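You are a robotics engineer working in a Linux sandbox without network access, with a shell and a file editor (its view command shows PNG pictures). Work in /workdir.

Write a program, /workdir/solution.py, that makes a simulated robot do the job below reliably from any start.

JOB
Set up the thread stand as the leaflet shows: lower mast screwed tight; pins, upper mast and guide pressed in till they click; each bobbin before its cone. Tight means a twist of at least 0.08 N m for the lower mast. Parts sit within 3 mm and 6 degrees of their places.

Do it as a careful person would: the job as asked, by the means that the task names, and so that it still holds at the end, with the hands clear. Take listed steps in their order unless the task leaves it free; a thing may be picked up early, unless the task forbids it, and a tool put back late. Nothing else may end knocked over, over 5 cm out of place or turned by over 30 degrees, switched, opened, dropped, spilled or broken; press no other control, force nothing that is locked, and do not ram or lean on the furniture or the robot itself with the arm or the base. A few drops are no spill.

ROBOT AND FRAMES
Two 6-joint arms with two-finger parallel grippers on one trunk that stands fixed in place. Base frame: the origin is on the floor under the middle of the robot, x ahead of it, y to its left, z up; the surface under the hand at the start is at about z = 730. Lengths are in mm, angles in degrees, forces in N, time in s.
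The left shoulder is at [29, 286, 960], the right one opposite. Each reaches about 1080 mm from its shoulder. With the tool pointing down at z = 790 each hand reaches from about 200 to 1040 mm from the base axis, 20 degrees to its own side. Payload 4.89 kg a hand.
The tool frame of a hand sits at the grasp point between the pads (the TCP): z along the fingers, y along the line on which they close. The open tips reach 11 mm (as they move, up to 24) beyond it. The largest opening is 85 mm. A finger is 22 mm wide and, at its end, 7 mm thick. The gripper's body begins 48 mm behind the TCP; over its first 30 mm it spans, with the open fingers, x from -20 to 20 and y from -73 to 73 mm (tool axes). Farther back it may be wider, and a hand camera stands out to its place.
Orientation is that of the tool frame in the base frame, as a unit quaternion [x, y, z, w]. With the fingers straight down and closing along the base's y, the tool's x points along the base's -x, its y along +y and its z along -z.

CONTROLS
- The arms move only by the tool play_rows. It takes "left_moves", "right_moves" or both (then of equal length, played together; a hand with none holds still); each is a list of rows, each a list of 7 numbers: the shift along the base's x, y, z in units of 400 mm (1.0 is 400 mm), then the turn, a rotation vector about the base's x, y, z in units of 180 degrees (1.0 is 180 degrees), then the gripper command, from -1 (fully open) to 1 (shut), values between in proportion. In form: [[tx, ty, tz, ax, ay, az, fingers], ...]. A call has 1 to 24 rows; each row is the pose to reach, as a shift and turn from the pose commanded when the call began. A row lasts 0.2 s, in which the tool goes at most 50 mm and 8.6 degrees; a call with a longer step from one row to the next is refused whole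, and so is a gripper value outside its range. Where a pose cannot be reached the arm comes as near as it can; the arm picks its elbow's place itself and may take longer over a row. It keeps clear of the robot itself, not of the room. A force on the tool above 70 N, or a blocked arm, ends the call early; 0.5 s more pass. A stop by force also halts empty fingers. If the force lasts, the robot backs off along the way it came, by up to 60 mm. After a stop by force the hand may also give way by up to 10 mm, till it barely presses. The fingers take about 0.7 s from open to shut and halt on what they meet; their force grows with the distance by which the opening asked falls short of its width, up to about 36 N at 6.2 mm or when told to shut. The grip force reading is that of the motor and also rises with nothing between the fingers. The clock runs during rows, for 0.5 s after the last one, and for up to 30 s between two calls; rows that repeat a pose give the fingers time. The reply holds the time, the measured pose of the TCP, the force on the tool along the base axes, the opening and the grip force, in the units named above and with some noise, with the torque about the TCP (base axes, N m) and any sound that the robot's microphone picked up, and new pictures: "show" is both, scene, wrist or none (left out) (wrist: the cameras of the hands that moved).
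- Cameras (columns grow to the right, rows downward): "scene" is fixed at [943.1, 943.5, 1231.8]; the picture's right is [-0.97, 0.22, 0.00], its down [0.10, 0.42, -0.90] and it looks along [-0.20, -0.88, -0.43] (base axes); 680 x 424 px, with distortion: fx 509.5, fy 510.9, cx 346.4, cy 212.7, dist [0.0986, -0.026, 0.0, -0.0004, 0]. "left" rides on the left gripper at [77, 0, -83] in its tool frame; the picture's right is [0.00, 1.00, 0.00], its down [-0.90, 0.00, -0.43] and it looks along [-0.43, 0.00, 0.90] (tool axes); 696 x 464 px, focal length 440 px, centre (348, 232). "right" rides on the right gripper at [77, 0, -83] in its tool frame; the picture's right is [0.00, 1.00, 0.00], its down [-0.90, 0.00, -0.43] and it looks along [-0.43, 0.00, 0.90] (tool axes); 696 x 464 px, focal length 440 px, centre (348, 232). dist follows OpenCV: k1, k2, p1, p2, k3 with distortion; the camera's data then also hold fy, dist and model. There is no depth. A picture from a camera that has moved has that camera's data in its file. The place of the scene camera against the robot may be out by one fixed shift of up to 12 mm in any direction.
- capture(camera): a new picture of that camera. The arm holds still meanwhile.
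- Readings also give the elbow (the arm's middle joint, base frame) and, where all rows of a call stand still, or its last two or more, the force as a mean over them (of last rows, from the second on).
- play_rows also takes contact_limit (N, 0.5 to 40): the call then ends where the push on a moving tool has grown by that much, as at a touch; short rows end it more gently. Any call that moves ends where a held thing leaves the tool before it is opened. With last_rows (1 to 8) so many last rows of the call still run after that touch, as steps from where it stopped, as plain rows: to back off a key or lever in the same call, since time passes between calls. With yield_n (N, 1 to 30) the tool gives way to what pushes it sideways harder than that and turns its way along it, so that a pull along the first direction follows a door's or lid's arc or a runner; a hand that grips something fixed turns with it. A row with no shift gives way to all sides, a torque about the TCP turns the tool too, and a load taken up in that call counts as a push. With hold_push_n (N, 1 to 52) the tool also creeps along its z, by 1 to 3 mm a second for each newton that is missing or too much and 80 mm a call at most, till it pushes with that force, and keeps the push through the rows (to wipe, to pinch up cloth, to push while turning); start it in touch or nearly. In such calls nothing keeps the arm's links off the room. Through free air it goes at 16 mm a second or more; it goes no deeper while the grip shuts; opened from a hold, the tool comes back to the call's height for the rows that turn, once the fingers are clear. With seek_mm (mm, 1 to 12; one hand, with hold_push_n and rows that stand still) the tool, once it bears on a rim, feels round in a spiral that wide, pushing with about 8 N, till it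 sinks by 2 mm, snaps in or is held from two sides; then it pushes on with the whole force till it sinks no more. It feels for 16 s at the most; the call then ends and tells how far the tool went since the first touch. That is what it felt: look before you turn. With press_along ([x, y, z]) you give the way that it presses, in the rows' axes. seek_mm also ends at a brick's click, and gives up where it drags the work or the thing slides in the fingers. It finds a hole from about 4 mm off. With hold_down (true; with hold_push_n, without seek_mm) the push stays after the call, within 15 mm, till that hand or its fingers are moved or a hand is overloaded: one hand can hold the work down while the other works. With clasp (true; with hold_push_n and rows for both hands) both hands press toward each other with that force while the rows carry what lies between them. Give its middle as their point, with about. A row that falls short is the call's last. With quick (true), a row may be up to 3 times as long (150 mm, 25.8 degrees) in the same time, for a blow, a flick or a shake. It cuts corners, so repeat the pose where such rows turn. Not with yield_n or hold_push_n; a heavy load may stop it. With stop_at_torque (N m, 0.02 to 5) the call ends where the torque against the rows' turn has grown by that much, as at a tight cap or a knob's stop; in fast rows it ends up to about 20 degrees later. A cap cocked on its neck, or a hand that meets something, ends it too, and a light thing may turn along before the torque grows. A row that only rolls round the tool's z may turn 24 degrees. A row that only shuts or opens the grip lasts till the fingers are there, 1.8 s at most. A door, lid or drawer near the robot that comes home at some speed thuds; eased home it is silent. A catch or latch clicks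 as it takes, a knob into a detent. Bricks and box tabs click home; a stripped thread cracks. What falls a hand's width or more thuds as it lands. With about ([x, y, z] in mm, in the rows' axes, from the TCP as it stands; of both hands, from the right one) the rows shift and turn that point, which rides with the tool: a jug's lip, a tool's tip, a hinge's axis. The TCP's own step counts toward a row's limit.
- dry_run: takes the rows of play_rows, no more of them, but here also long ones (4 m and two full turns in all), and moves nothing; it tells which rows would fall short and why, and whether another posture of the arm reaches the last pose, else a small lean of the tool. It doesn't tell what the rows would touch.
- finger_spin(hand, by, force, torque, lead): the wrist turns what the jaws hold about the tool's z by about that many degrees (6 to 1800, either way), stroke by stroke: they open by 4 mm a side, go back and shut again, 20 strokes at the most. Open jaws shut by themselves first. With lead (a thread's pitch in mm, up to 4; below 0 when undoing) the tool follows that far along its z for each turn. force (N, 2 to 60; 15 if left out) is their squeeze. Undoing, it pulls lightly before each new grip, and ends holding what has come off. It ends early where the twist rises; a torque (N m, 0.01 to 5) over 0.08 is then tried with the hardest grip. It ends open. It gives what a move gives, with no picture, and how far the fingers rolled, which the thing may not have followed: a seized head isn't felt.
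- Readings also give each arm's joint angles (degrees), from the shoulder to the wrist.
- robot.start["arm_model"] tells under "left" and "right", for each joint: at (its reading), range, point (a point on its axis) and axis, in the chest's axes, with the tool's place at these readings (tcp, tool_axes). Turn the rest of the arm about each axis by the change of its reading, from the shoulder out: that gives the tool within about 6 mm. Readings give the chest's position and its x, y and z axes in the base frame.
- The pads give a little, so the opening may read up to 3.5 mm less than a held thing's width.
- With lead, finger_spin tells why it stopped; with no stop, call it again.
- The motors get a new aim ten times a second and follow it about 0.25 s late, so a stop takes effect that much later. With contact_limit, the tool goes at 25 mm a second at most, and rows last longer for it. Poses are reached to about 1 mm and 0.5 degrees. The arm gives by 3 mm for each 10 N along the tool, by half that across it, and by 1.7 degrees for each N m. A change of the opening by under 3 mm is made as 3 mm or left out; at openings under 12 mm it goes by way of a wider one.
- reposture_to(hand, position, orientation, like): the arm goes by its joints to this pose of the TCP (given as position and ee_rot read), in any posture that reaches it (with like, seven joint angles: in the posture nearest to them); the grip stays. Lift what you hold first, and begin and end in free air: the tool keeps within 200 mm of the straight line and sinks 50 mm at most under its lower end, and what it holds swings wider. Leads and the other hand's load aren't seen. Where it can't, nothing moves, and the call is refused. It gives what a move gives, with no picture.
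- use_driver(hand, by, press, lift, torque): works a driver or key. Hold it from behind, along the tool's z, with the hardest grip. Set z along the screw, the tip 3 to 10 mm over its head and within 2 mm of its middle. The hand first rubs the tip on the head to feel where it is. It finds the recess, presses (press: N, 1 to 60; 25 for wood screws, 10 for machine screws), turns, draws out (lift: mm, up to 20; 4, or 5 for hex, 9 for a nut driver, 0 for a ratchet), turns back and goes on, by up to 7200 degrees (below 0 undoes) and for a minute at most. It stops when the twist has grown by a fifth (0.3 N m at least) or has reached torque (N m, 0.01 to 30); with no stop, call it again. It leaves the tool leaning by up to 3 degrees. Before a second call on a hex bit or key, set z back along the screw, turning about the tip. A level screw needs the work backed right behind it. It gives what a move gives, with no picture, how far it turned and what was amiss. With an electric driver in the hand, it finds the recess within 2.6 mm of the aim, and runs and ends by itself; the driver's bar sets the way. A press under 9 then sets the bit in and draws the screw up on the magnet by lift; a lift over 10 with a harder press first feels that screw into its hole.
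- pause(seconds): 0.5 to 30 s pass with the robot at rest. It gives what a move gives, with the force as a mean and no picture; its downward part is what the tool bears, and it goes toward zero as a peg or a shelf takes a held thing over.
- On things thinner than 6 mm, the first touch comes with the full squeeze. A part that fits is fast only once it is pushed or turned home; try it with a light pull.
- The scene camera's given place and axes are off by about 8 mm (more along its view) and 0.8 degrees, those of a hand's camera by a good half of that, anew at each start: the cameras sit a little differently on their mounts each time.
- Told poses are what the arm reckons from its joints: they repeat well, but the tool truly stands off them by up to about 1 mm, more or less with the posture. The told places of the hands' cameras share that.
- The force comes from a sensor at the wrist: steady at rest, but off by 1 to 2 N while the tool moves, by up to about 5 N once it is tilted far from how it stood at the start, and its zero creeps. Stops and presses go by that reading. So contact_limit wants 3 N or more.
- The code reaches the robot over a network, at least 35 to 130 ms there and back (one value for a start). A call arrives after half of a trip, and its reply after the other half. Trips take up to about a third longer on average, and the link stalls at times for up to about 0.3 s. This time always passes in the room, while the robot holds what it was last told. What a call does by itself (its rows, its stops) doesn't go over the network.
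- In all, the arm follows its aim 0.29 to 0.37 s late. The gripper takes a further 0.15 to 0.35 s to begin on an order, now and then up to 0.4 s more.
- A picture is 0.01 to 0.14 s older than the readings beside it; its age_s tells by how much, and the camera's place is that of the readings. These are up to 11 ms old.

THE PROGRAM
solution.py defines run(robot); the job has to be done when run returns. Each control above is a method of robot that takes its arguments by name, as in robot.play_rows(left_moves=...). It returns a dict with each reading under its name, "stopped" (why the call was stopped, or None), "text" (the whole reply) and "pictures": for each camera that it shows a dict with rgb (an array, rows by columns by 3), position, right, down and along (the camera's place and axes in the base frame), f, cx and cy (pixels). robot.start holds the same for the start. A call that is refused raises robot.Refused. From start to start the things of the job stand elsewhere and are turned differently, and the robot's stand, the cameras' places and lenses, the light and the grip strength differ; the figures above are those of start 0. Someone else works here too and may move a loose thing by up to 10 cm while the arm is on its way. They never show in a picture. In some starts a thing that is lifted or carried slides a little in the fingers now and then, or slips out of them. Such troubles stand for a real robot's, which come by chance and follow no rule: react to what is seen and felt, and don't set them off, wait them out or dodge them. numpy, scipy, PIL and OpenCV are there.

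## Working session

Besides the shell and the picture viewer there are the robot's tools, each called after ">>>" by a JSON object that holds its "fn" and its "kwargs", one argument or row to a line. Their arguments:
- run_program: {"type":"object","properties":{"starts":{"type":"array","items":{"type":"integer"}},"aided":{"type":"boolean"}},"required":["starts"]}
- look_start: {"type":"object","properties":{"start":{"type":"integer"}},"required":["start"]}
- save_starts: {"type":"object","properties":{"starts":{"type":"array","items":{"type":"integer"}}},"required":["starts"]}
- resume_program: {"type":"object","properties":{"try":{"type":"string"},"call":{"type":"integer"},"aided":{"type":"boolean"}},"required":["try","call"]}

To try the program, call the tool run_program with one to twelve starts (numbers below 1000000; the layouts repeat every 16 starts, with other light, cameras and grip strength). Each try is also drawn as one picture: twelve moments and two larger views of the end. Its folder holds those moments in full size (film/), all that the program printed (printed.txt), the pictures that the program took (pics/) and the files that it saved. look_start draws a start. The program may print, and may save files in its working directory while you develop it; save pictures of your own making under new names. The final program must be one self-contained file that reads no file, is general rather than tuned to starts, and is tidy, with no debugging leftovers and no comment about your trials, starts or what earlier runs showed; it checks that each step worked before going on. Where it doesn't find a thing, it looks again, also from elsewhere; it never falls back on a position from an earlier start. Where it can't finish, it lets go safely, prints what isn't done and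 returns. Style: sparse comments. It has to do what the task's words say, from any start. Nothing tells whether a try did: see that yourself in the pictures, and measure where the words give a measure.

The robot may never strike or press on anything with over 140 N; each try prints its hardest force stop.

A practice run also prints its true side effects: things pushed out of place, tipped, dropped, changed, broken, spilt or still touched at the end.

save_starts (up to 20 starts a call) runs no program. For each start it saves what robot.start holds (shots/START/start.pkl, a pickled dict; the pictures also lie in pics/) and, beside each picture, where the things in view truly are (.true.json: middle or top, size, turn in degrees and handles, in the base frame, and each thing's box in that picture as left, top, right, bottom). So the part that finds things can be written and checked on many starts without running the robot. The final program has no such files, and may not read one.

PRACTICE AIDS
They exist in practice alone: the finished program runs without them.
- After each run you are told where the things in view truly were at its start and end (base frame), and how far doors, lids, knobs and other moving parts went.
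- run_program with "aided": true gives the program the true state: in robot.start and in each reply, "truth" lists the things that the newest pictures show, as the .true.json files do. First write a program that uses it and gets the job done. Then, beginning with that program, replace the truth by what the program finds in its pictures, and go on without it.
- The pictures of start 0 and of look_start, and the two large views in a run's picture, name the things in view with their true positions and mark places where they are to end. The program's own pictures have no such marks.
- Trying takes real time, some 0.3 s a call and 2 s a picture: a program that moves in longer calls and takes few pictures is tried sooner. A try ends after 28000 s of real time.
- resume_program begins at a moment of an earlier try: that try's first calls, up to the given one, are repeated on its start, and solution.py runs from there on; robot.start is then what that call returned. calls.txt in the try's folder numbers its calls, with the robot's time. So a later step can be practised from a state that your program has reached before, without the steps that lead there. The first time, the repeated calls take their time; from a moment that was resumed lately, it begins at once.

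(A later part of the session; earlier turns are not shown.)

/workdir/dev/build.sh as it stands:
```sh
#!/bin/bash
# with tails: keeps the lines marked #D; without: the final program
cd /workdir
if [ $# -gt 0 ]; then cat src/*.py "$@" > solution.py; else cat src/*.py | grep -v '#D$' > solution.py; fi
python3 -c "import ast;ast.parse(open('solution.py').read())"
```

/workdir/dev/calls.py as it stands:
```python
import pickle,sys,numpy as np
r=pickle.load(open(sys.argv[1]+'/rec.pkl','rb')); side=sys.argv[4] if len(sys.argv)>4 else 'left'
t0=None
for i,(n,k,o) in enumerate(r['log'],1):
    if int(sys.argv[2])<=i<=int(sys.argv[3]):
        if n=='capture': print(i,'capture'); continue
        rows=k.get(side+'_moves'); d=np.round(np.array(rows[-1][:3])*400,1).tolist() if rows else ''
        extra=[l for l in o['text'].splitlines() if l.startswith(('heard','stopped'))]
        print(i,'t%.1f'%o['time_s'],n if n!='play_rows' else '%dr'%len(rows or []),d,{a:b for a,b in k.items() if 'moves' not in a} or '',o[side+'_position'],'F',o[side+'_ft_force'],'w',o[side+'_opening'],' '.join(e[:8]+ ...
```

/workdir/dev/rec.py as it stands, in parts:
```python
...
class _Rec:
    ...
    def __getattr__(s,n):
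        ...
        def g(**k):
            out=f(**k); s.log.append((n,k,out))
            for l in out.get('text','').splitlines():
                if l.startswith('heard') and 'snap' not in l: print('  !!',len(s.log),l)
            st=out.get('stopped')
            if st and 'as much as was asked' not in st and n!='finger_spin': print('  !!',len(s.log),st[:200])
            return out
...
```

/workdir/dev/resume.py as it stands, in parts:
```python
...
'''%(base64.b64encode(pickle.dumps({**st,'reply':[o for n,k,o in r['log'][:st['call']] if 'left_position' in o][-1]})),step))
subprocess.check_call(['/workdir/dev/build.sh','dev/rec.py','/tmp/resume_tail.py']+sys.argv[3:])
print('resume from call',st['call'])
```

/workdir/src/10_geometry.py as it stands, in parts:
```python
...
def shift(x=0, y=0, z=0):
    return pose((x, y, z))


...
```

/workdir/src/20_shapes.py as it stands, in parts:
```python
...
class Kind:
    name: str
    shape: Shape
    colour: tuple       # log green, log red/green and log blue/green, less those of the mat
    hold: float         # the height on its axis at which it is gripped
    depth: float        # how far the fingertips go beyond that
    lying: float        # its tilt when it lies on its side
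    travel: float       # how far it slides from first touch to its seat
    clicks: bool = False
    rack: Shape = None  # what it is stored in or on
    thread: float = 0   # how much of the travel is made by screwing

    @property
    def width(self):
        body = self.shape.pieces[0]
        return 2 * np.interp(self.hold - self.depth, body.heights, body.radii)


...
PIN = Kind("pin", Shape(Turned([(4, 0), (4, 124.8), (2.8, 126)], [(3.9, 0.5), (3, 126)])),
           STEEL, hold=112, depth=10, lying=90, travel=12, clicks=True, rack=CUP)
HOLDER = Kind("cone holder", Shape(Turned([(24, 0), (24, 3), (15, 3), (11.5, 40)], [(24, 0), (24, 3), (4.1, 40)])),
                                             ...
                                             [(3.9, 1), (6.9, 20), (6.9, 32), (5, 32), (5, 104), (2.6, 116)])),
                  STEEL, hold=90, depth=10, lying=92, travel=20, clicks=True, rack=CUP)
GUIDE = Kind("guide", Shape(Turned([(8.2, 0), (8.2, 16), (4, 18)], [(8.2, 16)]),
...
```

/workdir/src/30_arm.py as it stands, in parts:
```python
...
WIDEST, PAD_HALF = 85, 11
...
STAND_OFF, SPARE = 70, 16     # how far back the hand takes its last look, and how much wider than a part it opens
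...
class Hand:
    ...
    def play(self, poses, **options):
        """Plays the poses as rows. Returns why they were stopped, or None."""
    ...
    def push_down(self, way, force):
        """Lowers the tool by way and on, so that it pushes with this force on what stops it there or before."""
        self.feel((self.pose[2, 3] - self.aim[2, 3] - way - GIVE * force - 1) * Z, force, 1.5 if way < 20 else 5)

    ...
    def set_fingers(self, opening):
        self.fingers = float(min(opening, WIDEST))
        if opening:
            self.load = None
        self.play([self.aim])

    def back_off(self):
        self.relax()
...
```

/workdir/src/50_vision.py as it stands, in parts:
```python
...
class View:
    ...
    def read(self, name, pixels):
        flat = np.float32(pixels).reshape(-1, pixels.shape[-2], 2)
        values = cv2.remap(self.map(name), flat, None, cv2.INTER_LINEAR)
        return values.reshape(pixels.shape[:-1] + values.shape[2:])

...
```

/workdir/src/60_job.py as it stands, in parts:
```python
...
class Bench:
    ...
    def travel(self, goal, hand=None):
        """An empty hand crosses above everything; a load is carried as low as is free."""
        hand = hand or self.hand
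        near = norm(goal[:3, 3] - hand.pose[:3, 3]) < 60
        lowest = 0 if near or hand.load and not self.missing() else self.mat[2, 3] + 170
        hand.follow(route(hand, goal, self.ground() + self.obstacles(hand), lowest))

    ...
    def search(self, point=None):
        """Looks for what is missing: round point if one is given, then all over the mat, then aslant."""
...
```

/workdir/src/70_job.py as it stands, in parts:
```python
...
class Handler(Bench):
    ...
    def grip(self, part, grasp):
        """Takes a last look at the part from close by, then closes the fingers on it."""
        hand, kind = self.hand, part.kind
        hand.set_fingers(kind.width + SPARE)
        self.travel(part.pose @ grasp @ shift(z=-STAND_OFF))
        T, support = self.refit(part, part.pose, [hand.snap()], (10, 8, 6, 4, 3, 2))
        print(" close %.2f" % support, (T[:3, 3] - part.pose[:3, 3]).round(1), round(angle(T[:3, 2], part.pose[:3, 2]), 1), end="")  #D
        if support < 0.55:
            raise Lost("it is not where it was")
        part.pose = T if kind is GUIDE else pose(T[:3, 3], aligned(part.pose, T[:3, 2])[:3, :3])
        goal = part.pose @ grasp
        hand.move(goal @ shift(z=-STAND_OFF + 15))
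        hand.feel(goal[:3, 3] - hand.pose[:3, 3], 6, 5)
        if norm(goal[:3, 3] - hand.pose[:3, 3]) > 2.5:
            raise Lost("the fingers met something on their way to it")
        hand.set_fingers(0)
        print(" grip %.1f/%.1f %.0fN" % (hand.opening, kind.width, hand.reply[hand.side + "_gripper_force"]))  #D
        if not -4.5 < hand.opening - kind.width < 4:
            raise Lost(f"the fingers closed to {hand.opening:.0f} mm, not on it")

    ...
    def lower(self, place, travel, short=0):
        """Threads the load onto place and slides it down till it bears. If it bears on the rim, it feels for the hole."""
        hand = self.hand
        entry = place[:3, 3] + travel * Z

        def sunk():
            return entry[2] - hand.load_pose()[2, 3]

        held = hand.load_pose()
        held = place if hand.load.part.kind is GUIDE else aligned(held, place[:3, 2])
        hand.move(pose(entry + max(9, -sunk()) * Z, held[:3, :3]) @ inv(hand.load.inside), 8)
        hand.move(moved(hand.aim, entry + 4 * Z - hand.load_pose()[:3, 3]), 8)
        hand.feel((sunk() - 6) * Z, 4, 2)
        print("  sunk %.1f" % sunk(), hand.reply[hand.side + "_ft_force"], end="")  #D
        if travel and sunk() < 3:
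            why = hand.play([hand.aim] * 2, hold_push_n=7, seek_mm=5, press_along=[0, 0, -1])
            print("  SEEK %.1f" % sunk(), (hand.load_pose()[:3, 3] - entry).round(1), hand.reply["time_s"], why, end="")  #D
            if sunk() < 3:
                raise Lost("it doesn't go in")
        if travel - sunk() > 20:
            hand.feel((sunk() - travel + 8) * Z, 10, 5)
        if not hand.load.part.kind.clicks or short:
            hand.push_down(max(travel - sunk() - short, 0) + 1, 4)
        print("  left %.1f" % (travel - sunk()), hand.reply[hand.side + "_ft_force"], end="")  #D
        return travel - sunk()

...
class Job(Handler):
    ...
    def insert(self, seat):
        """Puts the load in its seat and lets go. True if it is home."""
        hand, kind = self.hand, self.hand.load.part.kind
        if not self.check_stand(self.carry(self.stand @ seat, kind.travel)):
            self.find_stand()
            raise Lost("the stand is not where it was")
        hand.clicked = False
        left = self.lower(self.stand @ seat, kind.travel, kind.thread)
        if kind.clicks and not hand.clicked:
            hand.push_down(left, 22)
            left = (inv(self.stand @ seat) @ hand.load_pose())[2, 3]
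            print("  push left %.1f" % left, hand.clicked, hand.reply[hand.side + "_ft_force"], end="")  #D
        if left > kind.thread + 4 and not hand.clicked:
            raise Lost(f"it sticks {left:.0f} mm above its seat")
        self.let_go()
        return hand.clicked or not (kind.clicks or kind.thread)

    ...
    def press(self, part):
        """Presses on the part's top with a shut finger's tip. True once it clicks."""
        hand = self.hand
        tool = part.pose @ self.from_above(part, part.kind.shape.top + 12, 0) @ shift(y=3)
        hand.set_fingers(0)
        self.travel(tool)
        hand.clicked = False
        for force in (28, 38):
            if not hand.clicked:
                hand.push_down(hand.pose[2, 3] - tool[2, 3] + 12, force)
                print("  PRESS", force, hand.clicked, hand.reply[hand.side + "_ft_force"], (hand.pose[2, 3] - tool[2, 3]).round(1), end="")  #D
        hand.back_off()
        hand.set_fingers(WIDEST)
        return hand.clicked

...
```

View /workdir/runs/014_start0/film.png

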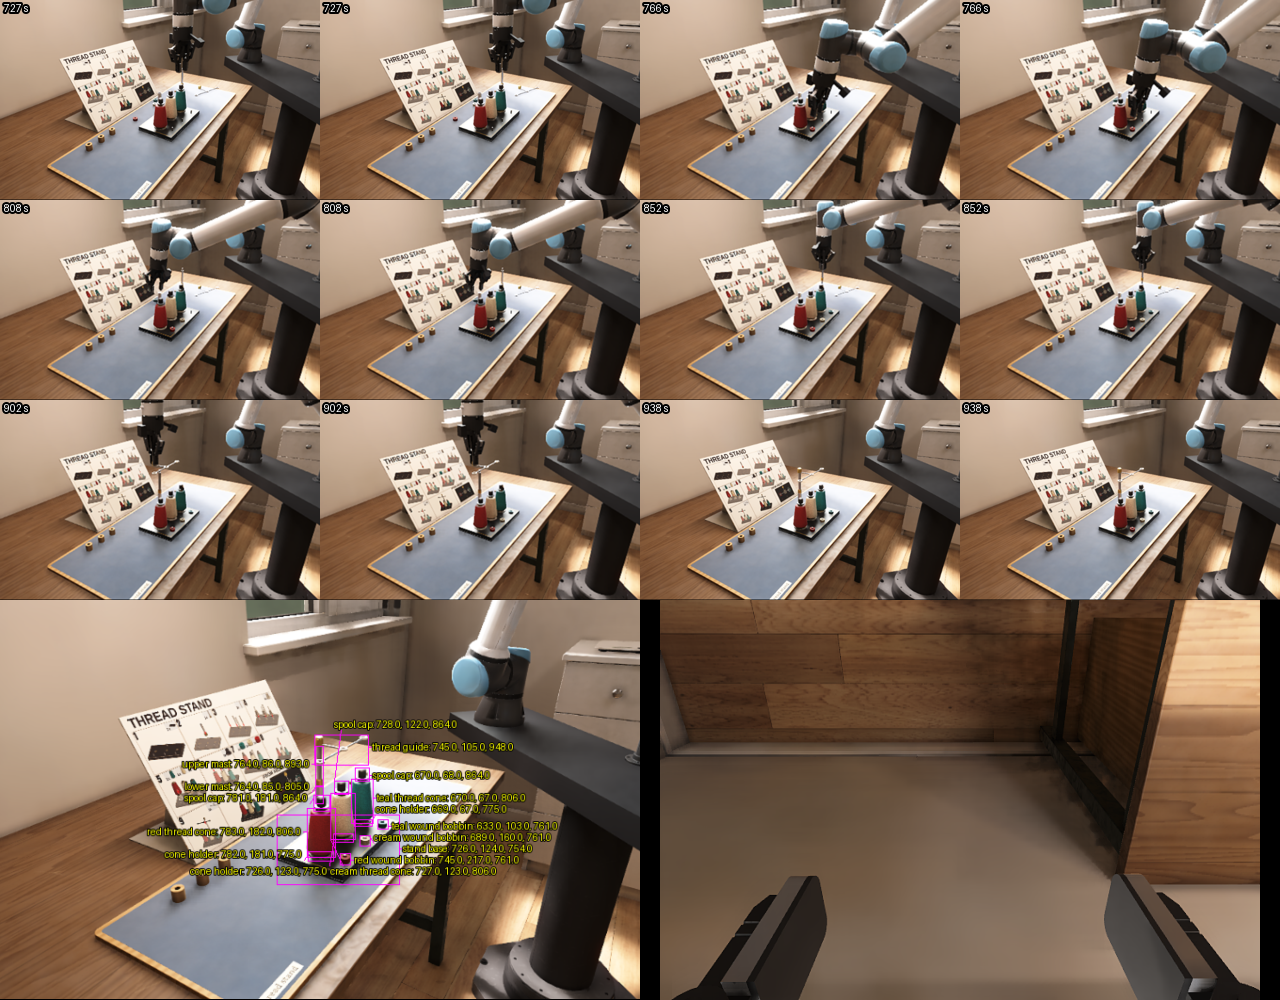

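```bash
cd /workdir && python3 dev/calls.py runs/014_start0 81 93; python3 dev/calls.py runs/014_start0 62 69
```

```text
81 t906.6 5r [-18.4, 0.9, 0.0]  [766.8, 85.4, 989.2] F [0.6, 0.1, -0.5] w 16.0 
82 t907.7 2r [0.2, 0.4, -6.0]  [767.3, 86.0, 983.5] F [0.1, 0.1, -0.2] w 16.0 
83 t909.5 8r [0.0, 0.0, -10.3] {'contact_limit': 4} [767.0, 86.0, 979.2] F [-0.1, 0.3, 1.3] w 16.0 stopped ..as far along as the tool got
84 t914.6 2r [0.0, 0.0, 0.0] {'hold_push_n': 7, 'seek_mm': 5, 'press_along': [0, 0, -1]} [764.6, 85.3, 968.4] F [-0.4, 0.1, 1.2] w 16.0 stopped ..pose is now the measured one
85 t917.5 12r [0.0, 0.0, -13.9] {'contact_limit': 22} [764.8, 85.2, 968.1] F [-3.5, 1.0, 1.8] w 16.0 stopped ..as far along as the tool got
86 t918.8 1r [0.0, 0.0, 0.0]  [764.9, 85.3, 967.5] F [-0.1, -0.3, 0.7] w 32.0 
87 t921.1 8r [0.7, -0.0, 70.0]  [766.2, 85.1, 1037.7] F [0.4, 0.4, -0.3] w 32.0 
88 t922.5 1r [0.0, 0.0, 0.0]  [766.2, 85.1, 1037.7] F [0.2, 0.4, -0.2] w 0.0 
89 t924.6 7r [-0.5, 3.1, -45.8]  [765.7, 88.1, 991.6] F [0.3, 0.0, 0.5] w 0.0 
90 t929.3 21r [0.0, 0.0, -27.8] {'contact_limit': 28} [766.5, 87.6, 981.0] F [-2.3, 0.8, 3.6] w 0.0 heard: snap stopped ..as far along as the tool got
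91 t931.7 8r [-0.1, 0.3, 70.0]  [766.7, 88.1, 1050.2] F [0.2, 0.3, -0.3] w 0.0 
92 t933.4 1r [0.0, 0.0, 0.0]  [766.7, 88.1, 1050.2] F [0.2, 0.4, -0.1] w 85.2 
93 capture
62 t857.6 5r [17.8, -2.1, 0.0]  [764.4, 83.9, 969.0] F [0.2, -0.1, -0.5] w 10.0 
63 t858.7 2r [-0.4, 0.1, -6.4]  [764.3, 84.0, 962.6] F [0.3, 0.0, -0.1] w 10.0 
64 t860.5 7r [0.0, 0.0, -10.0] {'contact_limit': 4} [764.2, 84.1, 957.0] F [0.1, 0.1, 1.4] w 10.0 stopped ..as far along as the tool got
65 t869.9 2r [0.0, 0.0, 0.0] {'hold_push_n': 7, 'seek_mm': 5, 'press_along': [0, 0, -1]} [761.5, 85.0, 938.0] F [-0.2, 0.2, 1.3] w 10.0 stopped ..pose is now the measured one
66 t872.8 11r [0.0, 0.0, -12.0] {'contact_limit': 22} [762.3, 85.1, 936.3] F [-2.6, 1.4, 20.6] w 10.0 heard: snap
67 t873.7 1r [0.8, 0.1, 10.3]  [762.1, 85.2, 936.3] F [-0.3, 0.5, 1.2] w 10.0 
68 t875.0 1r [0.0, 0.0, 0.0]  [762.1, 85.2, 936.3] F [-0.1, 0.3, 0.3] w 25.6 
69 t877.4 8r [-1.6, 1.2, 70.0]  [760.8, 86.5, 1006.0] F [-0.3, -0.2, -0.6] w 25.6 
```

```bash
cd /workdir
python3 - <<'EOF'
s=open('src/20_shapes.py').read()
s=s.replace("    clicks: bool = False\n","    click: float = 0    # the push that snaps it in, if it snaps\n")
s=s.replace("travel=12, clicks=True, rack","travel=12, click=21, rack").replace("travel=20, clicks=True","travel=20, click=24").replace("travel=12, clicks=True","travel=12, click=30")
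open('src/20_shapes.py','w').write(s)
s=open('src/70_job.py').read()
s=s.replace("kind.clicks","kind.click").replace("hand.push_down(left, 22)","hand.push_down(left, kind.click)")
s=s.replace("""        hand.set_fingers(kind.width + SPARE)
        self.travel(part.pose @ grasp @ shift(z=-STAND_OFF))
""","""        hand.fingers = min(hand.fingers, kind.width + SPARE)
        self.travel(part.pose @ grasp @ shift(z=-STAND_OFF))
        hand.set_fingers(kind.width + SPARE)
""")
s=s.replace("        hand.set_fingers(WIDEST)\n","")
s=s.replace("hand.reply[\"time_s\"], why, end","hand.reply[\"time_s\"], (why or '')[29:70], end")
open('src/70_job.py','w').write(s)
s=open('src/30_arm.py').read()
s=s.replace("""        self.fingers = float(min(opening, WIDEST))
        if opening:
            self.load = None
        self.play([self.aim])
""","""        self.fingers = float(min(opening, WIDEST))
        if opening:
            self.load = None
        if abs(self.fingers - self.opening) > 3:
            self.play([self.aim])
""")
open('src/30_arm.py','w').write(s)
s=open('dev/rec.py').read()
s=s.replace("and n!='finger_spin'","and 'bears again' not in st and n!='finger_spin'")
open('dev/rec.py','w').write(s)
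EOF
grep -n "clicks" src/*.py; cat > dev/sum.py <<'EOF'
import sys,re
for d in sys.argv[1:]:
    t=open(d+'/printed.txt').read(); print('==',d)
    f=lambda p:[float(x) for x in re.findall(p,t)]
    for name,p in (('close',r'close (\S+)'),('hand',r' hand (\d\S+)'),('stand',r'stand (\d\S+)'),('seat',r' seat (\d\S+)'),('sunk',r'sunk (\S+)'),('left',r' left (-?\d+\.\d)')):
        print(' ',name,' '.join(('%g'%x).replace('0.','.',1) if 0<x<1 else '%g'%x for x in f(p)))
    print('  tilt',' '.join(a[0]+b for a,b in re.findall(r'(left|right) cost \S+ tilt (\S+)',t)),' grip',sorted(set(re.findall(r'(\d+)N',t))))
    for l in t.splitlines():
        if re.search(r'SLID|SEEK|PRESS|!!|: |spot|Error|real |calib|spin',l): print('   ',l[:330])
EOF
dev/build.sh dev/rec.py
```

```text
src/70_job.py:254:        """Presses on the part's top with a shut finger's tip. True once it clicks."""
```

>>> {"fn": "run_program", "kwargs": {
  "starts": [1]
}}

```text
start 1: the program ran to its end; ended at 1257 s after 461 calls; force stops 0; side effects: none; picture: runs/015_start1/film.png
truly, at the start (base frame, mm): stand base middle [424.0, 554.0, 754.0], turned -90.0 degrees; cone holder middle [399.0, 736.0, 759.0], turned -90.0 degrees; red thread cone middle [557.0, 405.0, 786.0], turned 66.0 degrees; spool cap middle [607.0, 220.0, 749.0], turned 115.0 degrees; red wound bobbin middle [554.0, 624.0, 745.0], turned -90.0 degrees; cone holder middle [453.0, 945.0, 759.0], turned -21.0 degrees; cream thread cone middle [293.0, 597.0, 786.0], turned -179.0 degrees; spool cap middle [343.0, 709.0, 749.0], turned -110.0 degrees; cream wound bobbin middle [554.0, 504.0, 745.0], turned -90.0 degrees; cone holder middle [527.0, 910.0, 759.0], turned -71.0 degrees; teal thread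 cone middle [501.0, 745.0, 786.0], turned -165.0 degrees; spool cap middle [274.0, 489.0, 746.0], turned -98.0 degrees; teal wound bobbin middle [554.0, 564.0, 745.0], turned -90.0 degrees; spool pin middle [564.0, 859.0, 802.0], turned -90.0 degrees; spool pin middle [564.0, 804.0, 802.0], turned -90.0 degrees; spool pin middle [564.0, 749.0, 802.0], turned -90.0 degrees
truly, at the end (base frame, mm): stand base middle [422.0, 554.0, 754.0], turned -91.0 degrees; cone holder middle [421.0, 474.0, 775.0], turned 120.0 degrees; red thread cone middle [424.0, 634.0, 806.0], turned 95.0 degrees; spool cap middle [424.0, 633.0, 864.0], turned 175.0 degrees; red wound bobbin middle [372.0, 634.0, 761.0], turned 4.0 degrees; cone holder middle [424.0, 634.0, 775.0], turned -36.0 degrees; cream thread cone middle [293.0, 597.0, 786.0], turned -179.0 degrees; spool cap middle [419.0, 474.0, 864.0], turned -139.0 degrees; cream wound bobbin middle [371.0, 554.0, 761.0], turned -1.0 degrees; cone holder middle [528.0, 910.0, 759.0], turned -71.0 degrees; teal thread cone middle [420.0, 473.0, 806.0], turned 179.0 degrees; spool cap middle [273.0, 490.0, 745.0], turned -99.0 degrees; teal wound bobbin middle [450.0, 374.0, 745.0], turned -84.0 degrees; spool pin middle [422.0, 554.0, 806.0], turned -59.0 degrees; lower mast middle [476.0, 553.0, 805.0], turned -61.0 degrees; upper mast middle [476.0, 553.0, 893.0], turned -44.0 degrees
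 -0.0   stand 0.91 [ 0.2 -0.2  0. ]  sunk 0.4 [-0.8, 0.5, 1.2]  SEEK 3.8 [-1.7 -0.  -3.8] 1027.3  it sank and bears again, or is held from  left 10.8 [-1.0, -1.3, 1.5]teal bobbin: it sticks 11 mm above its seat
 [v67 c362] hand 0.81 0.81 [0.1 0.1 0. ] -0.0   sunk -0.7 [-1.1, -0.5, 1.5]  left 0.7 [-0.9, -0.6, 1.4]plan teal bobbin left cost 1.8 tilt 0 tip 2.5 [v68 c370] close 0.86 [ 0.7  0.1 -0.7] 0.4 grip 19.6/19.5 34N
 [v69 c376] hand 0.83 0.83 [-0.   0.2 -0.2] -0.0   stand 0.96 [-0.4  0.3 -0. ]  sunk 1.4 [-0.8, -0.6, -0.7]  SEEK 6.4 [-2.9 -2.  -6.4] 1085.4   left 8.8 [-0.6, 4.5, 0.6]teal bobbin: it sticks 9 mm above its seat
 [v70 c384] hand 0.80 0.80 [ 0.1  0.1 -0.1] 0.0   stand 0.95 [-1.4 -1.1 -0. ]  sunk 0.3 [-1.7, -0.9, 0.8]  SEEK 4.6 [-1.2 -0.3 -4.6] 1102.0  it sank and bears again, or is held from  left 10.4 [-0.8, -0.4, 1.0]teal bobbin: it sticks 10 mm above its seat
 [v71 c392] hand 0.83 0.83 [ 0.1 -0.  -0.1] -0.0   stand 0.95 [0.1 0.  0.1]  sunk 0.7 [-1.3, -0.9, 0.0]  SEEK 5.0 [-1.1 -0.5 -5. ] 1122.0  it sank and bears again, or is held from  left 9.3 [-1.0, -1.0, 0.8]teal bobbin: it sticks 9 mm above its seat
 [v72 c400] hand 0.83 0.83 [0.1 0.1 0. ] -0.1   sunk -0.4 [-1.4, -1.0, 0.7]  left 0.4 [-1.2, -1.1, 0.4]plan teal bobbin left cost 1.9 tilt 0 tip 2.5 [v73 c408] close 0.85 [ 0.7  0.4 -0.4] 0.1 grip 19.6/19.5 34N
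 [v74 c414] hand 0.76 0.76 [ 0.   0.3 -0.1] -0.0   stand 0.97 [ 0.2 -0.2  0. ]  sunk 0.9 [-1.4, -0.3, -0.6]  SEEK 5.5 [-1.5 -0.5 -5.5] 1168.2  it sank and bears again, or is held from  left 9.3 [-0.9, -0.8, 0.8]teal bobbin: it sticks 9 mm above its seat
 [v75 c421] hand 0.75 0.75 [-0.7  0.  -0.7] -0.1   sunk 1.0 [-0.9, -0.5, 0.3]  left -1.0 [-0.9, -0.5, -0.2]plan upper mast left cost 1.0 tilt 0 tip 80.0 [v76 c429] close 0.82 [-0.2 -0.2 -0. ] 0.2 grip 10.1/10.0 34N
 [v77 c435] hand 0.79 0.79 [-0.3 -0.3 -0.3] -0.0   stand 0.90 [-0.8 -0.2 -0.1]  sunk 6.0 [-1.2, -0.6, -1.1]  left 14.0 [-1.2, -0.6, -1.1]  push left -4.9 True [-2.3, -2.1, 20.5] [v78 c443] seat 0.82 [-0.3  0.5  0. ]  OK t 1216
plan guide left cost 0.3 tilt 0 tip 5.0 [v79 c447] close 0.80 [-0.6  0.2 -0.2] 0.1 grip 15.6/16.4 34N
 [v80 c453] hand 0.64 0.64 [ 0.6  0.3 -0.3] -0.0   stand 0.93 [ 0.3 -0.3 -0.1]  sunk 5.6 [-0.9, -0.1, -0.6]  left 6.4 [-0.9, -0.1, -0.6]  push left -2.0 True [-1.5, -0.2, 1.7] [v81 c460] seat 0.78 [-0.6  0.6 -0.1]  OK t 1254
Not done: ['cone holder at (0, 0)', 'cream cone at (0, 0)', 'cap at (0, 0)', 'teal bobbin at (80, -52)']
real 2205 s, cpu 134 s
```

>>> {"fn": "run_program", "kwargs": {
  "starts": [13]
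}}

```text
start 13: the program ran to its end; ended at 887 s after 362 calls; force stops 0; side effects: none; picture: runs/016_start13/film.png
truly, at the start (base frame, mm): stand base middle [725.0, 53.0, 754.0], turned -135.0 degrees; cone holder middle [836.0, 199.0, 759.0], turned -135.0 degrees; red thread cone middle [666.0, -367.0, 753.0], turned -137.0 degrees; spool cap middle [682.0, -177.0, 749.0], turned 150.0 degrees; red wound bobbin middle [735.0, -108.0, 745.0], turned 79.0 degrees; cone holder middle [744.0, 228.0, 759.0], turned -44.0 degrees; cream thread cone middle [660.0, 162.0, 786.0], turned -110.0 degrees; spool cap middle [657.0, -277.0, 749.0], turned -123.0 degrees; cream wound bobbin middle [863.0, 122.0, 745.0], turned 125.0 degrees; cone holder middle [899.0, 331.0, 759.0], turned 58.0 degrees; teal thread cone middle [919.0, 162.0, 786.0], turned -135.0 degrees; spool cap middle [524.0, 85.0, 740.0], turned 114.0 degrees; teal wound bobbin middle [824.0, -32.0, 745.0], turned -135.0 degrees; spool pin middle [1039.0, 170.0, 802.0], turned -135.0 degrees; spool pin middle [1001.0, 131.0, 802.0], turned -135.0 degrees; spool pin middle [962.0, 92.0, 802.0], turned -135.0 degrees
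truly, at the end (base frame, mm): stand base middle [725.0, 52.0, 754.0], turned -135.0 degrees; cone holder middle [725.0, 52.0, 775.0], turned -60.0 degrees; red thread cone middle [666.0, -367.0, 753.0], turned -137.0 degrees; spool cap middle [726.0, 53.0, 864.0], turned 164.0 degrees; red wound bobbin middle [745.0, 146.0, 761.0], turned 78.0 degrees; cone holder middle [669.0, -4.0, 775.0], turned 26.0 degrees; cream thread cone middle [726.0, 52.0, 806.0], turned -96.0 degrees; spool cap middle [657.0, -277.0, 749.0], turned -123.0 degrees; cream wound bobbin middle [689.0, 89.0, 761.0], turned -174.0 degrees; cone holder middle [782.0, 109.0, 775.0], turned 43.0 degrees; teal thread cone middle [669.0, -3.0, 806.0], turned -135.0 degrees; spool cap middle [669.0, -3.0, 864.0], turned 98.0 degrees; teal wound bobbin middle [632.0, 33.0, 761.0], turned -180.0 degrees; spool pin middle [781.0, 109.0, 806.0], turned -135.0 degrees; lower mast middle [763.0, 14.0, 805.0], turned -116.0 degrees; upper mast middle [763.0, 14.0, 893.0], turned -91.0 degrees
 0.3 -0.5] 0.0   stand 0.99 [-0.  0. -0.]  sunk 5.3 [0.5, -0.4, -0.9]  left 0.6 [0.3, -0.3, 0.4] [v54 c246] seat 0.84 [ 0.2 -0.2  0.3]  OK t 628
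plan cap right cost 0.5 tilt 0 tip 6.0 [v55 c249] close 0.81 [1.2 0.1 0. ] 0.0 grip 16.8/16.8 42N
 [v56 c255] hand 0.78 0.78 [-0.8  0.4 -0.5] -0.1   stand 0.99 [-0.  -0.3  0. ]  sunk 6.5 [-0.7, 0.3, 0.1]  left 0.3 [-0.8, 0.4, 0.8] [v57 c262] seat 0.85 [-0.3 -0.2 -0.1]  OK t 660
plan cap right cost 0.5 tilt 0 tip 6.0 [v58 c264] close 0.87 [0.9 0.3 0.2] 0.0 grip 16.8/16.8 42N
 [v59 c270] hand 0.85 0.85 [-0.4  0.1 -0.4] -0.2   stand 1.00 [ 0.4  0.1 -0. ]  sunk 6.2 [-0.9, 0.1, 0.3]  left 0.3 [-0.9, 0.5, 0.7] [v60 c277] seat 0.86 [-0.7  0.1 -0.2]  OK t 687
plan red bobbin right cost 1.3 tilt 10 tip 4.5 [v61 c280] close 0.96 [0.6 1.  0.1] 0.0 grip 20.1/19.5 42N
 [v62 c286] hand 0.83 0.83 [ 0.4 -0.2 -0.2] -0.1   stand 0.91 [-0.3  0.1  0.1]  sunk 5.7 [-1.1, 0.5, -0.1]  left -0.2 [-0.8, 0.0, 0.4] [v63 c293] seat 0.94 [-0.5 -0.4  0.1]  OK t 720
plan cream bobbin left cost 4.0 tilt 10 tip 4.5 [v64 c297] close 0.81 [0.3 0.1 0.2] 0.0 grip 20.1/19.5 42N
 [v65 c303] hand 0.82 0.82 [-0.1  0.7 -0.4] -0.2   stand 0.99 [-0.4 -0.5 -0.1]  sunk 6.7 [0.4, -0.6, -0.6]  left 0.0 [0.9, -0.4, -0.1] [v66 c310] seat 0.79 [-0.4 -0.2  0. ]  OK t 758
plan teal bobbin left cost 1.6 tilt 10 tip 4.5 [v67 c312] close 0.90 [-0.4  0.1  0.4] 0.0 grip 20.5/19.5 42N
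 [v68 c318] hand 0.84 0.84 [-0.2  0.2 -0.5] -0.3   stand 0.99 [ 0.1  0.3 -0. ]  sunk 1.7 [0.0, -1.2, -0.5]  SEEK 15.1 [ -0.6  -0.5 -15.1] 789.1  it sank and bears again, or is held from  left -0.1 [1.0, -0.6, -0.4] [v69 c326] seat 0.94 [ 0.6 -0.2 -0. ]  OK t 794
plan upper mast left cost 1.3 tilt 10 tip 80.2 [v70 c328] close 0.87 [0.2 0.3 0. ] 0.3 grip 9.9/10.0 42N
 [v71 c334] hand 0.83 0.83 [-0.2  0.3 -0. ] -0.1   stand 0.99 [-0.5 -0.2 -0.1]  sunk 2.8 [0.0, -1.0, -1.7]  SEEK 19.7 [  1.2  -1.4 -19.7] 834.8   left 0.3 [0.4, 2.3, 6.1]  push left -0.9 True [-3.0, 6.4, 27.6] [v72 c343] seat 0.79 [-0.1 -0.  -0.2]  OK t 843
plan guide left cost 0.5 tilt 10 tip 5.1 [v73 c346] close 0.73 [ 0.3  0.6 -0.2] 0.0 grip 15.8/16.4 42N
 [v74 c352] hand 0.56 0.72 [ 0.7  0.2 -0.9] -0.4 SLID  stand 0.97 [ 0.  -0.2 -0. ]  sunk 1.8 [-0.6, -0.1, -0.9]  SEEK 10.6 [ -1.8   0.2 -10.6] 874.3  it sank and bears again, or is held from  left 1.4 [2.2, 0.8, -0.7]  push left -1.7 True [0.4, 1.3, 25.1] [v75 c361] seat 0.68 [ 0.  -0.7 -0.5]  OK t 882
Not done: ['red cone at (-80, 0)', 'cap at (-80, 0)']
real 1317 s, cpu 54 s
```

```bash
cd /workdir; ls -la --time-style=full-iso runs/015*/ runs/016*/ | grep -E "solution|printed|runs"; python3 dev/sum.py runs/015* runs/016*
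```

```text
runs/015_start1/:
-rw-r--r--  1 agent agent     8969 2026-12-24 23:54:27.396163166 +0000 printed.txt
-rw-r--r--  1 agent agent    72265 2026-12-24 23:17:41.847055115 +0000 solution.py
runs/016_start13/:
-rw-r--r--  1 agent agent     8550 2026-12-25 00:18:05.432099483 +0000 printed.txt
-rw-r--r--  1 agent agent    72265 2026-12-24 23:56:07.687421854 +0000 solution.py
== runs/015_start1
  close .87 .79 .83 .91 .86 .8 .83 .78 .85 .74 .8 .8 .83 .82 .95 .9 .92 .86 .85 .82 .8
  hand .82 .81 .8 .77 .79 .73 .62 .83 .74 .81 .82 .84 .56 .88 .63 .77 .7 .74 .78 .77 .86 .89 .88 .91 .81 .83 .8 .83 .83 .76 .75 .79 .64
  stand .97 .94 .93 .96 .88 .91 .92 .93 .94 .93 .91 .95 .94 .84 .9 .85 .88 .79 .91 .93 .91 .96 .95 .95 .97 .9 .93
  seat .83 .84 .73 .76 .84 .71 .82 .77 .83 .89 .88 .88 .82 .78
  sunk 6.2 .8 1.5 4 6.2 -0.3 -1.5 -2.2 -0.5 -0.8 -1.3 -2.7 -2.3 -2.4 6 6.6 5.7 6 6.2 1.8 -0.2 .5 1.6 .4 -0.7 1.4 .3 .7 -0.4 .9 1 6 5.6
  left 3.7 5.3 -3.9 2.1 -6.7 8 -4.3 .4 2.2 2.6 2.4 .7 .4 .6 -0.1 .4 -0.4 1.5 10.2 9.9 10.8 .7 8.8 10.4 9.3 .4 9.3 -1 14 -4.9 6.4 -2
  tilt l0 l0 l0 l0 l30 l-50 l-50 l-50 l30 l0 l0 l0 l0 l10 l0 l0 l0 l0 l0 l0  grip ['33', '34']
    calib left 14 0.92 [424.4 554.5 754.3] -90.1
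      spot cream cone 0.66 [ -42. -131.  -15.] 0
      spot pin 0.61 [-305.  139.  -17.] 0
      spin 930.0 None [477.8 553.9 849.5]
      spin 50.0 the twist at the wrist rose to the torque asked for [477.8 553.7 849.4]
     [v19 c64] hand 0.81 0.81 [-0.3  0.  -0.1] -0.2   stand 0.94 [ 0.6  0.1 -0.1]  sunk 0.8 [-0.2, 0.6, 1.2]  SEEK 6.7 [-0.6  0.3 -6.7] 227.9  it sank and bears again, or is held from  left 5.3 [0.0, -0.1, 1.0]  push left -3.9 True [-1.2, 0.6, 20.0] [v20 c73] seat 0.84 [-0.3  0.  -0.4]  OK t 236
     [v22 c81] hand 0.80 0.80 [ 0.  -0.3 -0.1] 0.5   stand 0.93 [ 0.1  0.1 -0. ]  sunk 1.5 [-0.2, 0.3, 0.1]  SEEK 9.9 [-3.3  2.5 -9.9] 275.1   left 2.1 [4.3, -1.3, 6.8]  push left -6.7 True [4.6, 1.0, 20.1] [v23 c90] seat 0.73 [ 0.2 -0.4  0.2]  OK t 284
     [v31 c133] hand 0.73 0.73 [1.  0.3 0.5] 0.1   stand 0.91 [-0.1 -0.1  0. ]  sunk -0.3 [3.4, -3.2, -0.1]  SEEK 0.4 [ 2.6  5.3 -0.4] 416.7 cone holder: it doesn't go in
     [v32 c140] hand 0.62 0.78 [ 1.1  0.1 -0.8] -1.7 SLID  stand 0.92 [-0.2  0.2  0. ]  sunk -1.5 [4.3, -3.7, -0.2]  SEEK -0.9 [2.5 6.2 0.9] 443.7 cone holder: it doesn't go in
    cone holder: it can't be put there with this grip
     [v35 c164] hand 0.74 0.74 [ 0.7 -0.2  0.2] 0.0   stand 0.93 [0.2 0.  0. ]  sunk -0.5 [3.2, -3.0, -1.1]  SEEK 0.1 [ 2.9  5.6 -0.1] 534.2 cone holder: it doesn't go in
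     [v36 c171] hand 0.81 0.81 [ 0.3 -0.  -0.3] -0.2   stand 0.94 [ 0.  -0.3  0. ]  sunk -0.8 [3.5, -3.3, -1.0]  SEEK -0.4 [2.5 4.9 0.4] 561.2 cone holder: it doesn't go in
     [v37 c178] hand 0.82 0.82 [ 0.2 -0.  -0.2] -0.1   stand 0.93 [-0.3  0.2 -0. ]  sunk -1.3 [3.8, -3.3, -0.4]  SEEK -0.6 [3.  5.8 0.6] 587.7 cone holder: it doesn't go in
     [v40 c201] hand 0.56 0.89 [ 0.7 -0.2  2.3] -1.5 SLID  stand 0.91 [ 0.3  0.1 -0.1]  sunk -2.3 [3.6, -3.5, 0.4]  SEEK -1.7 [2.5 5.  1.7] 673.1 cone holder: it doesn't go in
     [v58 c305] hand 0.77 0.77 [-1.   0.  -0.9] -0.1   stand 0.88 [ 0.9 -0.   0.1]  sunk 1.8 [0.2, -0.9, 1.3]  SEEK 15.3 [ -0.3  -0.6 -15.3] 914.4  it sank and bears again, or is held from  left -0.4 [-1.1, 0.0, 0.8] [v59 c313] seat 0.88 [ 0.2 -0.3 -0.2]  OK t 919
     [v61 c322] hand 0.86 0.86 [-0.2 -0.2 -0.5] -0.1   stand 0.79 [-0.2  0.6  0. ]  sunk -0.2 [-0.3, -0.5, 0.2]  SEEK 13.5 [ -0.5  -1.  -13.5] 950.2  it sank and bears again, or is held from  left 1.5 [0.2, -0.6, 0.1] [v62 c330] seat 0.88 [ 0.6 -0.2  0. ]  OK t 955
     [v64 c338] hand 0.89 0.89 [ 0.  -0.1 -0.3] -0.1   stand 0.91 [ 0.3 -0.1  0. ]  sunk 0.5 [-0.6, -0.7, 0.4]  SEEK 4.4 [-1.4 -0.5 -4.4] 985.7  it sank and bears again, or is held from  left 10.2 [-1.5, -0.6, 0.7]teal bobbin: it sticks 10 mm above its seat
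     [v65 c346] hand 0.88 0.88 [ 0.2  0.  -0.1] -0.1   stand 0.93 [-0.3  0.1  0. ]  sunk 1.6 [-0.7, 0.1, 0.3]  SEEK 5.4 [-1.1 -0.3 -5.4] 1012.7   left 9.9 [-1.7, 0.3, 2.7]teal bobbin: it sticks 10 mm above its seat
     [v66 c354] hand 0.91 0.91 [-0.4  0.  -0.4] -0.0   stand 0.91 [ 0.2 -0.2  0. ]  sunk 0.4 [-0.8, 0.5, 1.2]  SEEK 3.8 [-1.7 -0.  -3.8] 1027.3  it sank and bears again, or is held from  left 10.8 [-1.0, -1.3, 1.5]teal bobbin: it sticks 11 mm above its seat
     [v69 c376] hand 0.83 0.83 [-0.   0.2 -0.2] -0.0   stand 0.96 [-0.4  0.3 -0. ]  sunk 1.4 [-0.8, -0.6, -0.7]  SEEK 6.4 [-2.9 -2.  -6.4] 1085.4   left 8.8 [-0.6, 4.5, 0.6]teal bobbin: it sticks 9 mm above its seat
     [v70 c384] hand 0.80 0.80 [ 0.1  0.1 -0.1] 0.0   stand 0.95 [-1.4 -1.1 -0. ]  sunk 0.3 [-1.7, -0.9, 0.8]  SEEK 4.6 [-1.2 -0.3 -4.6] 1102.0  it sank and bears again, or is held from  left 10.4 [-0.8, -0.4, 1.0]teal bobbin: it sticks 10 mm above its seat
     [v71 c392] hand 0.83 0.83 [ 0.1 -0.  -0.1] -0.0   stand 0.95 [0.1 0.  0.1]  sunk 0.7 [-1.3, -0.9, 0.0]  SEEK 5.0 [-1.1 -0.5 -5. ] 1122.0  it sank and bears again, or is held from  left 9.3 [-1.0, -1.0, 0.8]teal bobbin: it sticks 9 mm above its seat
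     [v74 c414] hand 0.76 0.76 [ 0.   0.3 -0.1] -0.0   stand 0.97 [ 0.2 -0.2  0. ]  sunk 0.9 [-1.4, -0.3, -0.6]  SEEK 5.5 [-1.5 -0.5 -5.5] 1168.2  it sank and bears again, or is held from  left 9.3 [-0.9, -0.8, 0.8]teal bobbin: it sticks 9 mm above its seat
    Not done: ['cone holder at (0, 0)', 'cream cone at (0, 0)', 'cap at (0, 0)', 'teal bobbin at (80, -52)']
    real 2205 s, cpu 134 s
== runs/016_start13
  close .84 .85 .92 .92 .88 .93 .86 .87 .83 .78 .73 .81 .87 .96 .81 .9 .87 .73
  hand .79 .88 .84 .68 .84 .89 .91 .56 .83 .82 .83 .67 .65 .78 .85 .83 .82 .84 .83 .56
  stand .97 .98 .98 .98 .98 .98 .98 .98 .98 .99 .99 .99 .99 1 .91 .99 .99 .99 .97
  seat .85 .7 .69 .71 .75 .82 .85 .81 .84 .85 .86 .94 .79 .94 .79 .68
  sunk 5.3 .6 .9 1.6 1.3 1.5 -2.2 4 6 5.7 5.8 6 5.3 6.5 6.2 5.7 6.7 1.7 2.8 1.8
  left 3.8 5.5 .3 5.4 -0.1 -0.8 8 .3 .7 .6 .4 .8 .6 .3 .3 -0.2 0 -0.1 .3 -0.9 1.4 -1.7
  tilt l10 l30 l30 l40 l40 l30 l30 l30 r30 r0 r40 r0 r0 r10 l10 l10 l10 l10  grip ['41', '42']
    calib left 14 0.95 [724.9  53.2 754.2] -135.02
      spot lower mast 0.7 [275. 135. -16.] 0
      spot red cone 0.62 [336. 209.   7.] 100
      spin 940.0 None [763.2  14.4 847.3]
      spin 9.0 the twist at the wrist rose to the torque asked for [763.6  14.4 847.1]
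     [v19 c62] hand 0.88 0.88 [-0.1  0.2 -0. ] -0.1   stand 0.98 [ 0.3 -0.4  0. ]  sunk 0.6 [0.6, 0.0, 0.7]  SEEK 6.5 [-0.2 -0.6 -6.5] 203.1  it sank and bears again, or is held from  left 5.5 [0.6, 0.1, 1.4]  push left 0.3 True [0.7, -0.2, 1.3] [v20 c70] seat 0.70 [-0.   0.1  0.2]  OK t 210
     [v22 c78] hand 0.84 0.84 [-0.1 -0.  -0. ] 0.1   stand 0.98 [-0.3  0.  -0.1]  sunk 0.9 [0.9, -0.1, 0.8]  SEEK 6.6 [ 0.7 -0.3 -6.6] 233.7  it sank and bears again, or is held from  left 5.4 [-0.1, -0.1, 1.2]  push left -0.1 True [0.4, -0.7, 2.0] [v23 c86] seat 0.69 [ 0.  0. -0.]  OK t 240
     [v25 c95] hand 0.68 0.87 [-6.1  0.1  6.9] 2.9 SLID  stand 0.98 [ 0.2  0.1 -0. ]  sunk 1.6 [-1.0, -0.3, -0.3]  SEEK 2.1 [-2.3  5.  -2.1] 284.3 pin: it doesn't go in
     [v26 c102] hand 0.84 0.84 [-0.2 -0.1 -0.3] 0.1   stand 0.98 [ 0.2 -0.2 -0.1]  sunk 1.3 [0.8, 0.2, -0.9]  SEEK 2.2 [-3.6  3.8 -2.2] 310.0 pin: it doesn't go in
     [v27 c109] hand 0.89 0.89 [-0.4  0.1 -0.3] -0.0   stand 0.98 [-0.   0.1 -0. ]  sunk 1.5 [0.2, -0.4, -0.1]  SEEK 2.1 [-2.5  3.3 -2.1] 335.5 pin: it doesn't go in
     [v28 c117] hand 0.91 0.91 [-0.3  0.2 -0.6] 0.4   sunk -2.2 [0.1, 0.1, -1.2]  SEEK 19.8 [  1.3  -0.9 -19.8] 355.4  it sank and bears again, or is held from  left -0.8 [1.1, -0.1, -0.1]plan pin left cost 2.5 tilt 40 tip 104.3 [v29 c126] close 0.93 [-0.7  0.4 -0. ] 0.4 grip 7.9/8.0 42N
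     [v30 c133] hand 0.56 0.77 [ 1.3  0.6 -3.8] -1.9 SLID  stand 0.98 [-0.1 -0.1  0. ]  sunk 4.0 [-0.4, -0.1, -1.2]  left 8.0 [-0.4, -0.1, -1.2]  push left 0.3 True [0.2, -0.5, 0.6] [v31 c140] seat 0.71 [-0.  -0.  -0.1]  OK t 393
    plan red cone right cost 5.4 tilt 30 tip 59.6calib right 8 0.96 [725.3  53.8 754.5] -135.07
      !! 208 stopped in row 20 (right hand): the arm was blocked (forearm on something outside); the commanded pose is now the measured one
    red cone: the right arm fell short of its pose (stopped in row 20 (right hand): the arm was blocked (forearm on something outside); the commanded pose is now the measured one)
      !! 209 stopped in row 4 (right hand): the arm was blocked (forearm on something outside); the commanded pose is now the measured one
    red cone: the right arm fell short of its pose (stopped in row 4 (right hand): the arm was blocked (forearm on something outside); the commanded pose is now the measured one)
      !! 210 stopped in row 4 (right hand): the arm was blocked (forearm on something outside); the commanded pose is now the measured one
    red cone: the right arm fell short of its pose (stopped in row 4 (right hand): the arm was blocked (forearm on something outside); the commanded pose is now the measured one)
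      !! 211 stopped in row 4 (right hand): the arm was blocked (hand on something outside); the commanded pose is now the measured one
    red cone: the right arm fell short of its pose (stopped in row 4 (right hand): the arm was blocked (hand on something outside); the commanded pose is now the measured one)
      !! 212 stopped in row 3 (right hand): the arm was blocked (hand on something outside); the commanded pose is now the measured one
    red cone: the right arm fell short of its pose (stopped in row 3 (right hand): the arm was blocked (hand on something outside); the commanded pose is now the measured one)
      !! 213 stopped in row 4 (right hand): the arm was blocked (hand on something outside); the commanded pose is now the measured one
    red cone: the right arm fell short of its pose (stopped in row 4 (right hand): the arm was blocked (hand on something outside); the commanded pose is now the measured one)
      !! 214 stopped in row 3 (right hand): the arm was blocked (forearm on something outside); the commanded pose is now the measured one
    red cone: the right arm fell short of its pose (stopped in row 3 (right hand): the arm was blocked (forearm on something outside); the commanded pose is now the measured one)
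     [v68 c318] hand 0.84 0.84 [-0.2  0.2 -0.5] -0.3   stand 0.99 [ 0.1  0.3 -0. ]  sunk 1.7 [0.0, -1.2, -0.5]  SEEK 15.1 [ -0.6  -0.5 -15.1] 789.1  it sank and bears again, or is held from  left -0.1 [1.0, -0.6, -0.4] [v69 c326] seat 0.94 [ 0.6 -0.2 -0. ]  OK t 794
     [v71 c334] hand 0.83 0.83 [-0.2  0.3 -0. ] -0.1   stand 0.99 [-0.5 -0.2 -0.1]  sunk 2.8 [0.0, -1.0, -1.7]  SEEK 19.7 [  1.2  -1.4 -19.7] 834.8   left 0.3 [0.4, 2.3, 6.1]  push left -0.9 True [-3.0, 6.4, 27.6] [v72 c343] seat 0.79 [-0.1 -0.  -0.2]  OK t 843
     [v74 c352] hand 0.56 0.72 [ 0.7  0.2 -0.9] -0.4 SLID  stand 0.97 [ 0.  -0.2 -0. ]  sunk 1.8 [-0.6, -0.1, -0.9]  SEEK 10.6 [ -1.8   0.2 -10.6] 874.3  it sank and bears again, or is held from  left 1.4 [2.2, 0.8, -0.7]  push left -1.7 True [0.4, 1.3, 25.1] [v75 c361] seat 0.68 [ 0.  -0.7 -0.5]  OK t 882
    Not done: ['red cone at (-80, 0)', 'cap at (-80, 0)']
    real 1317 s, cpu 54 s
```

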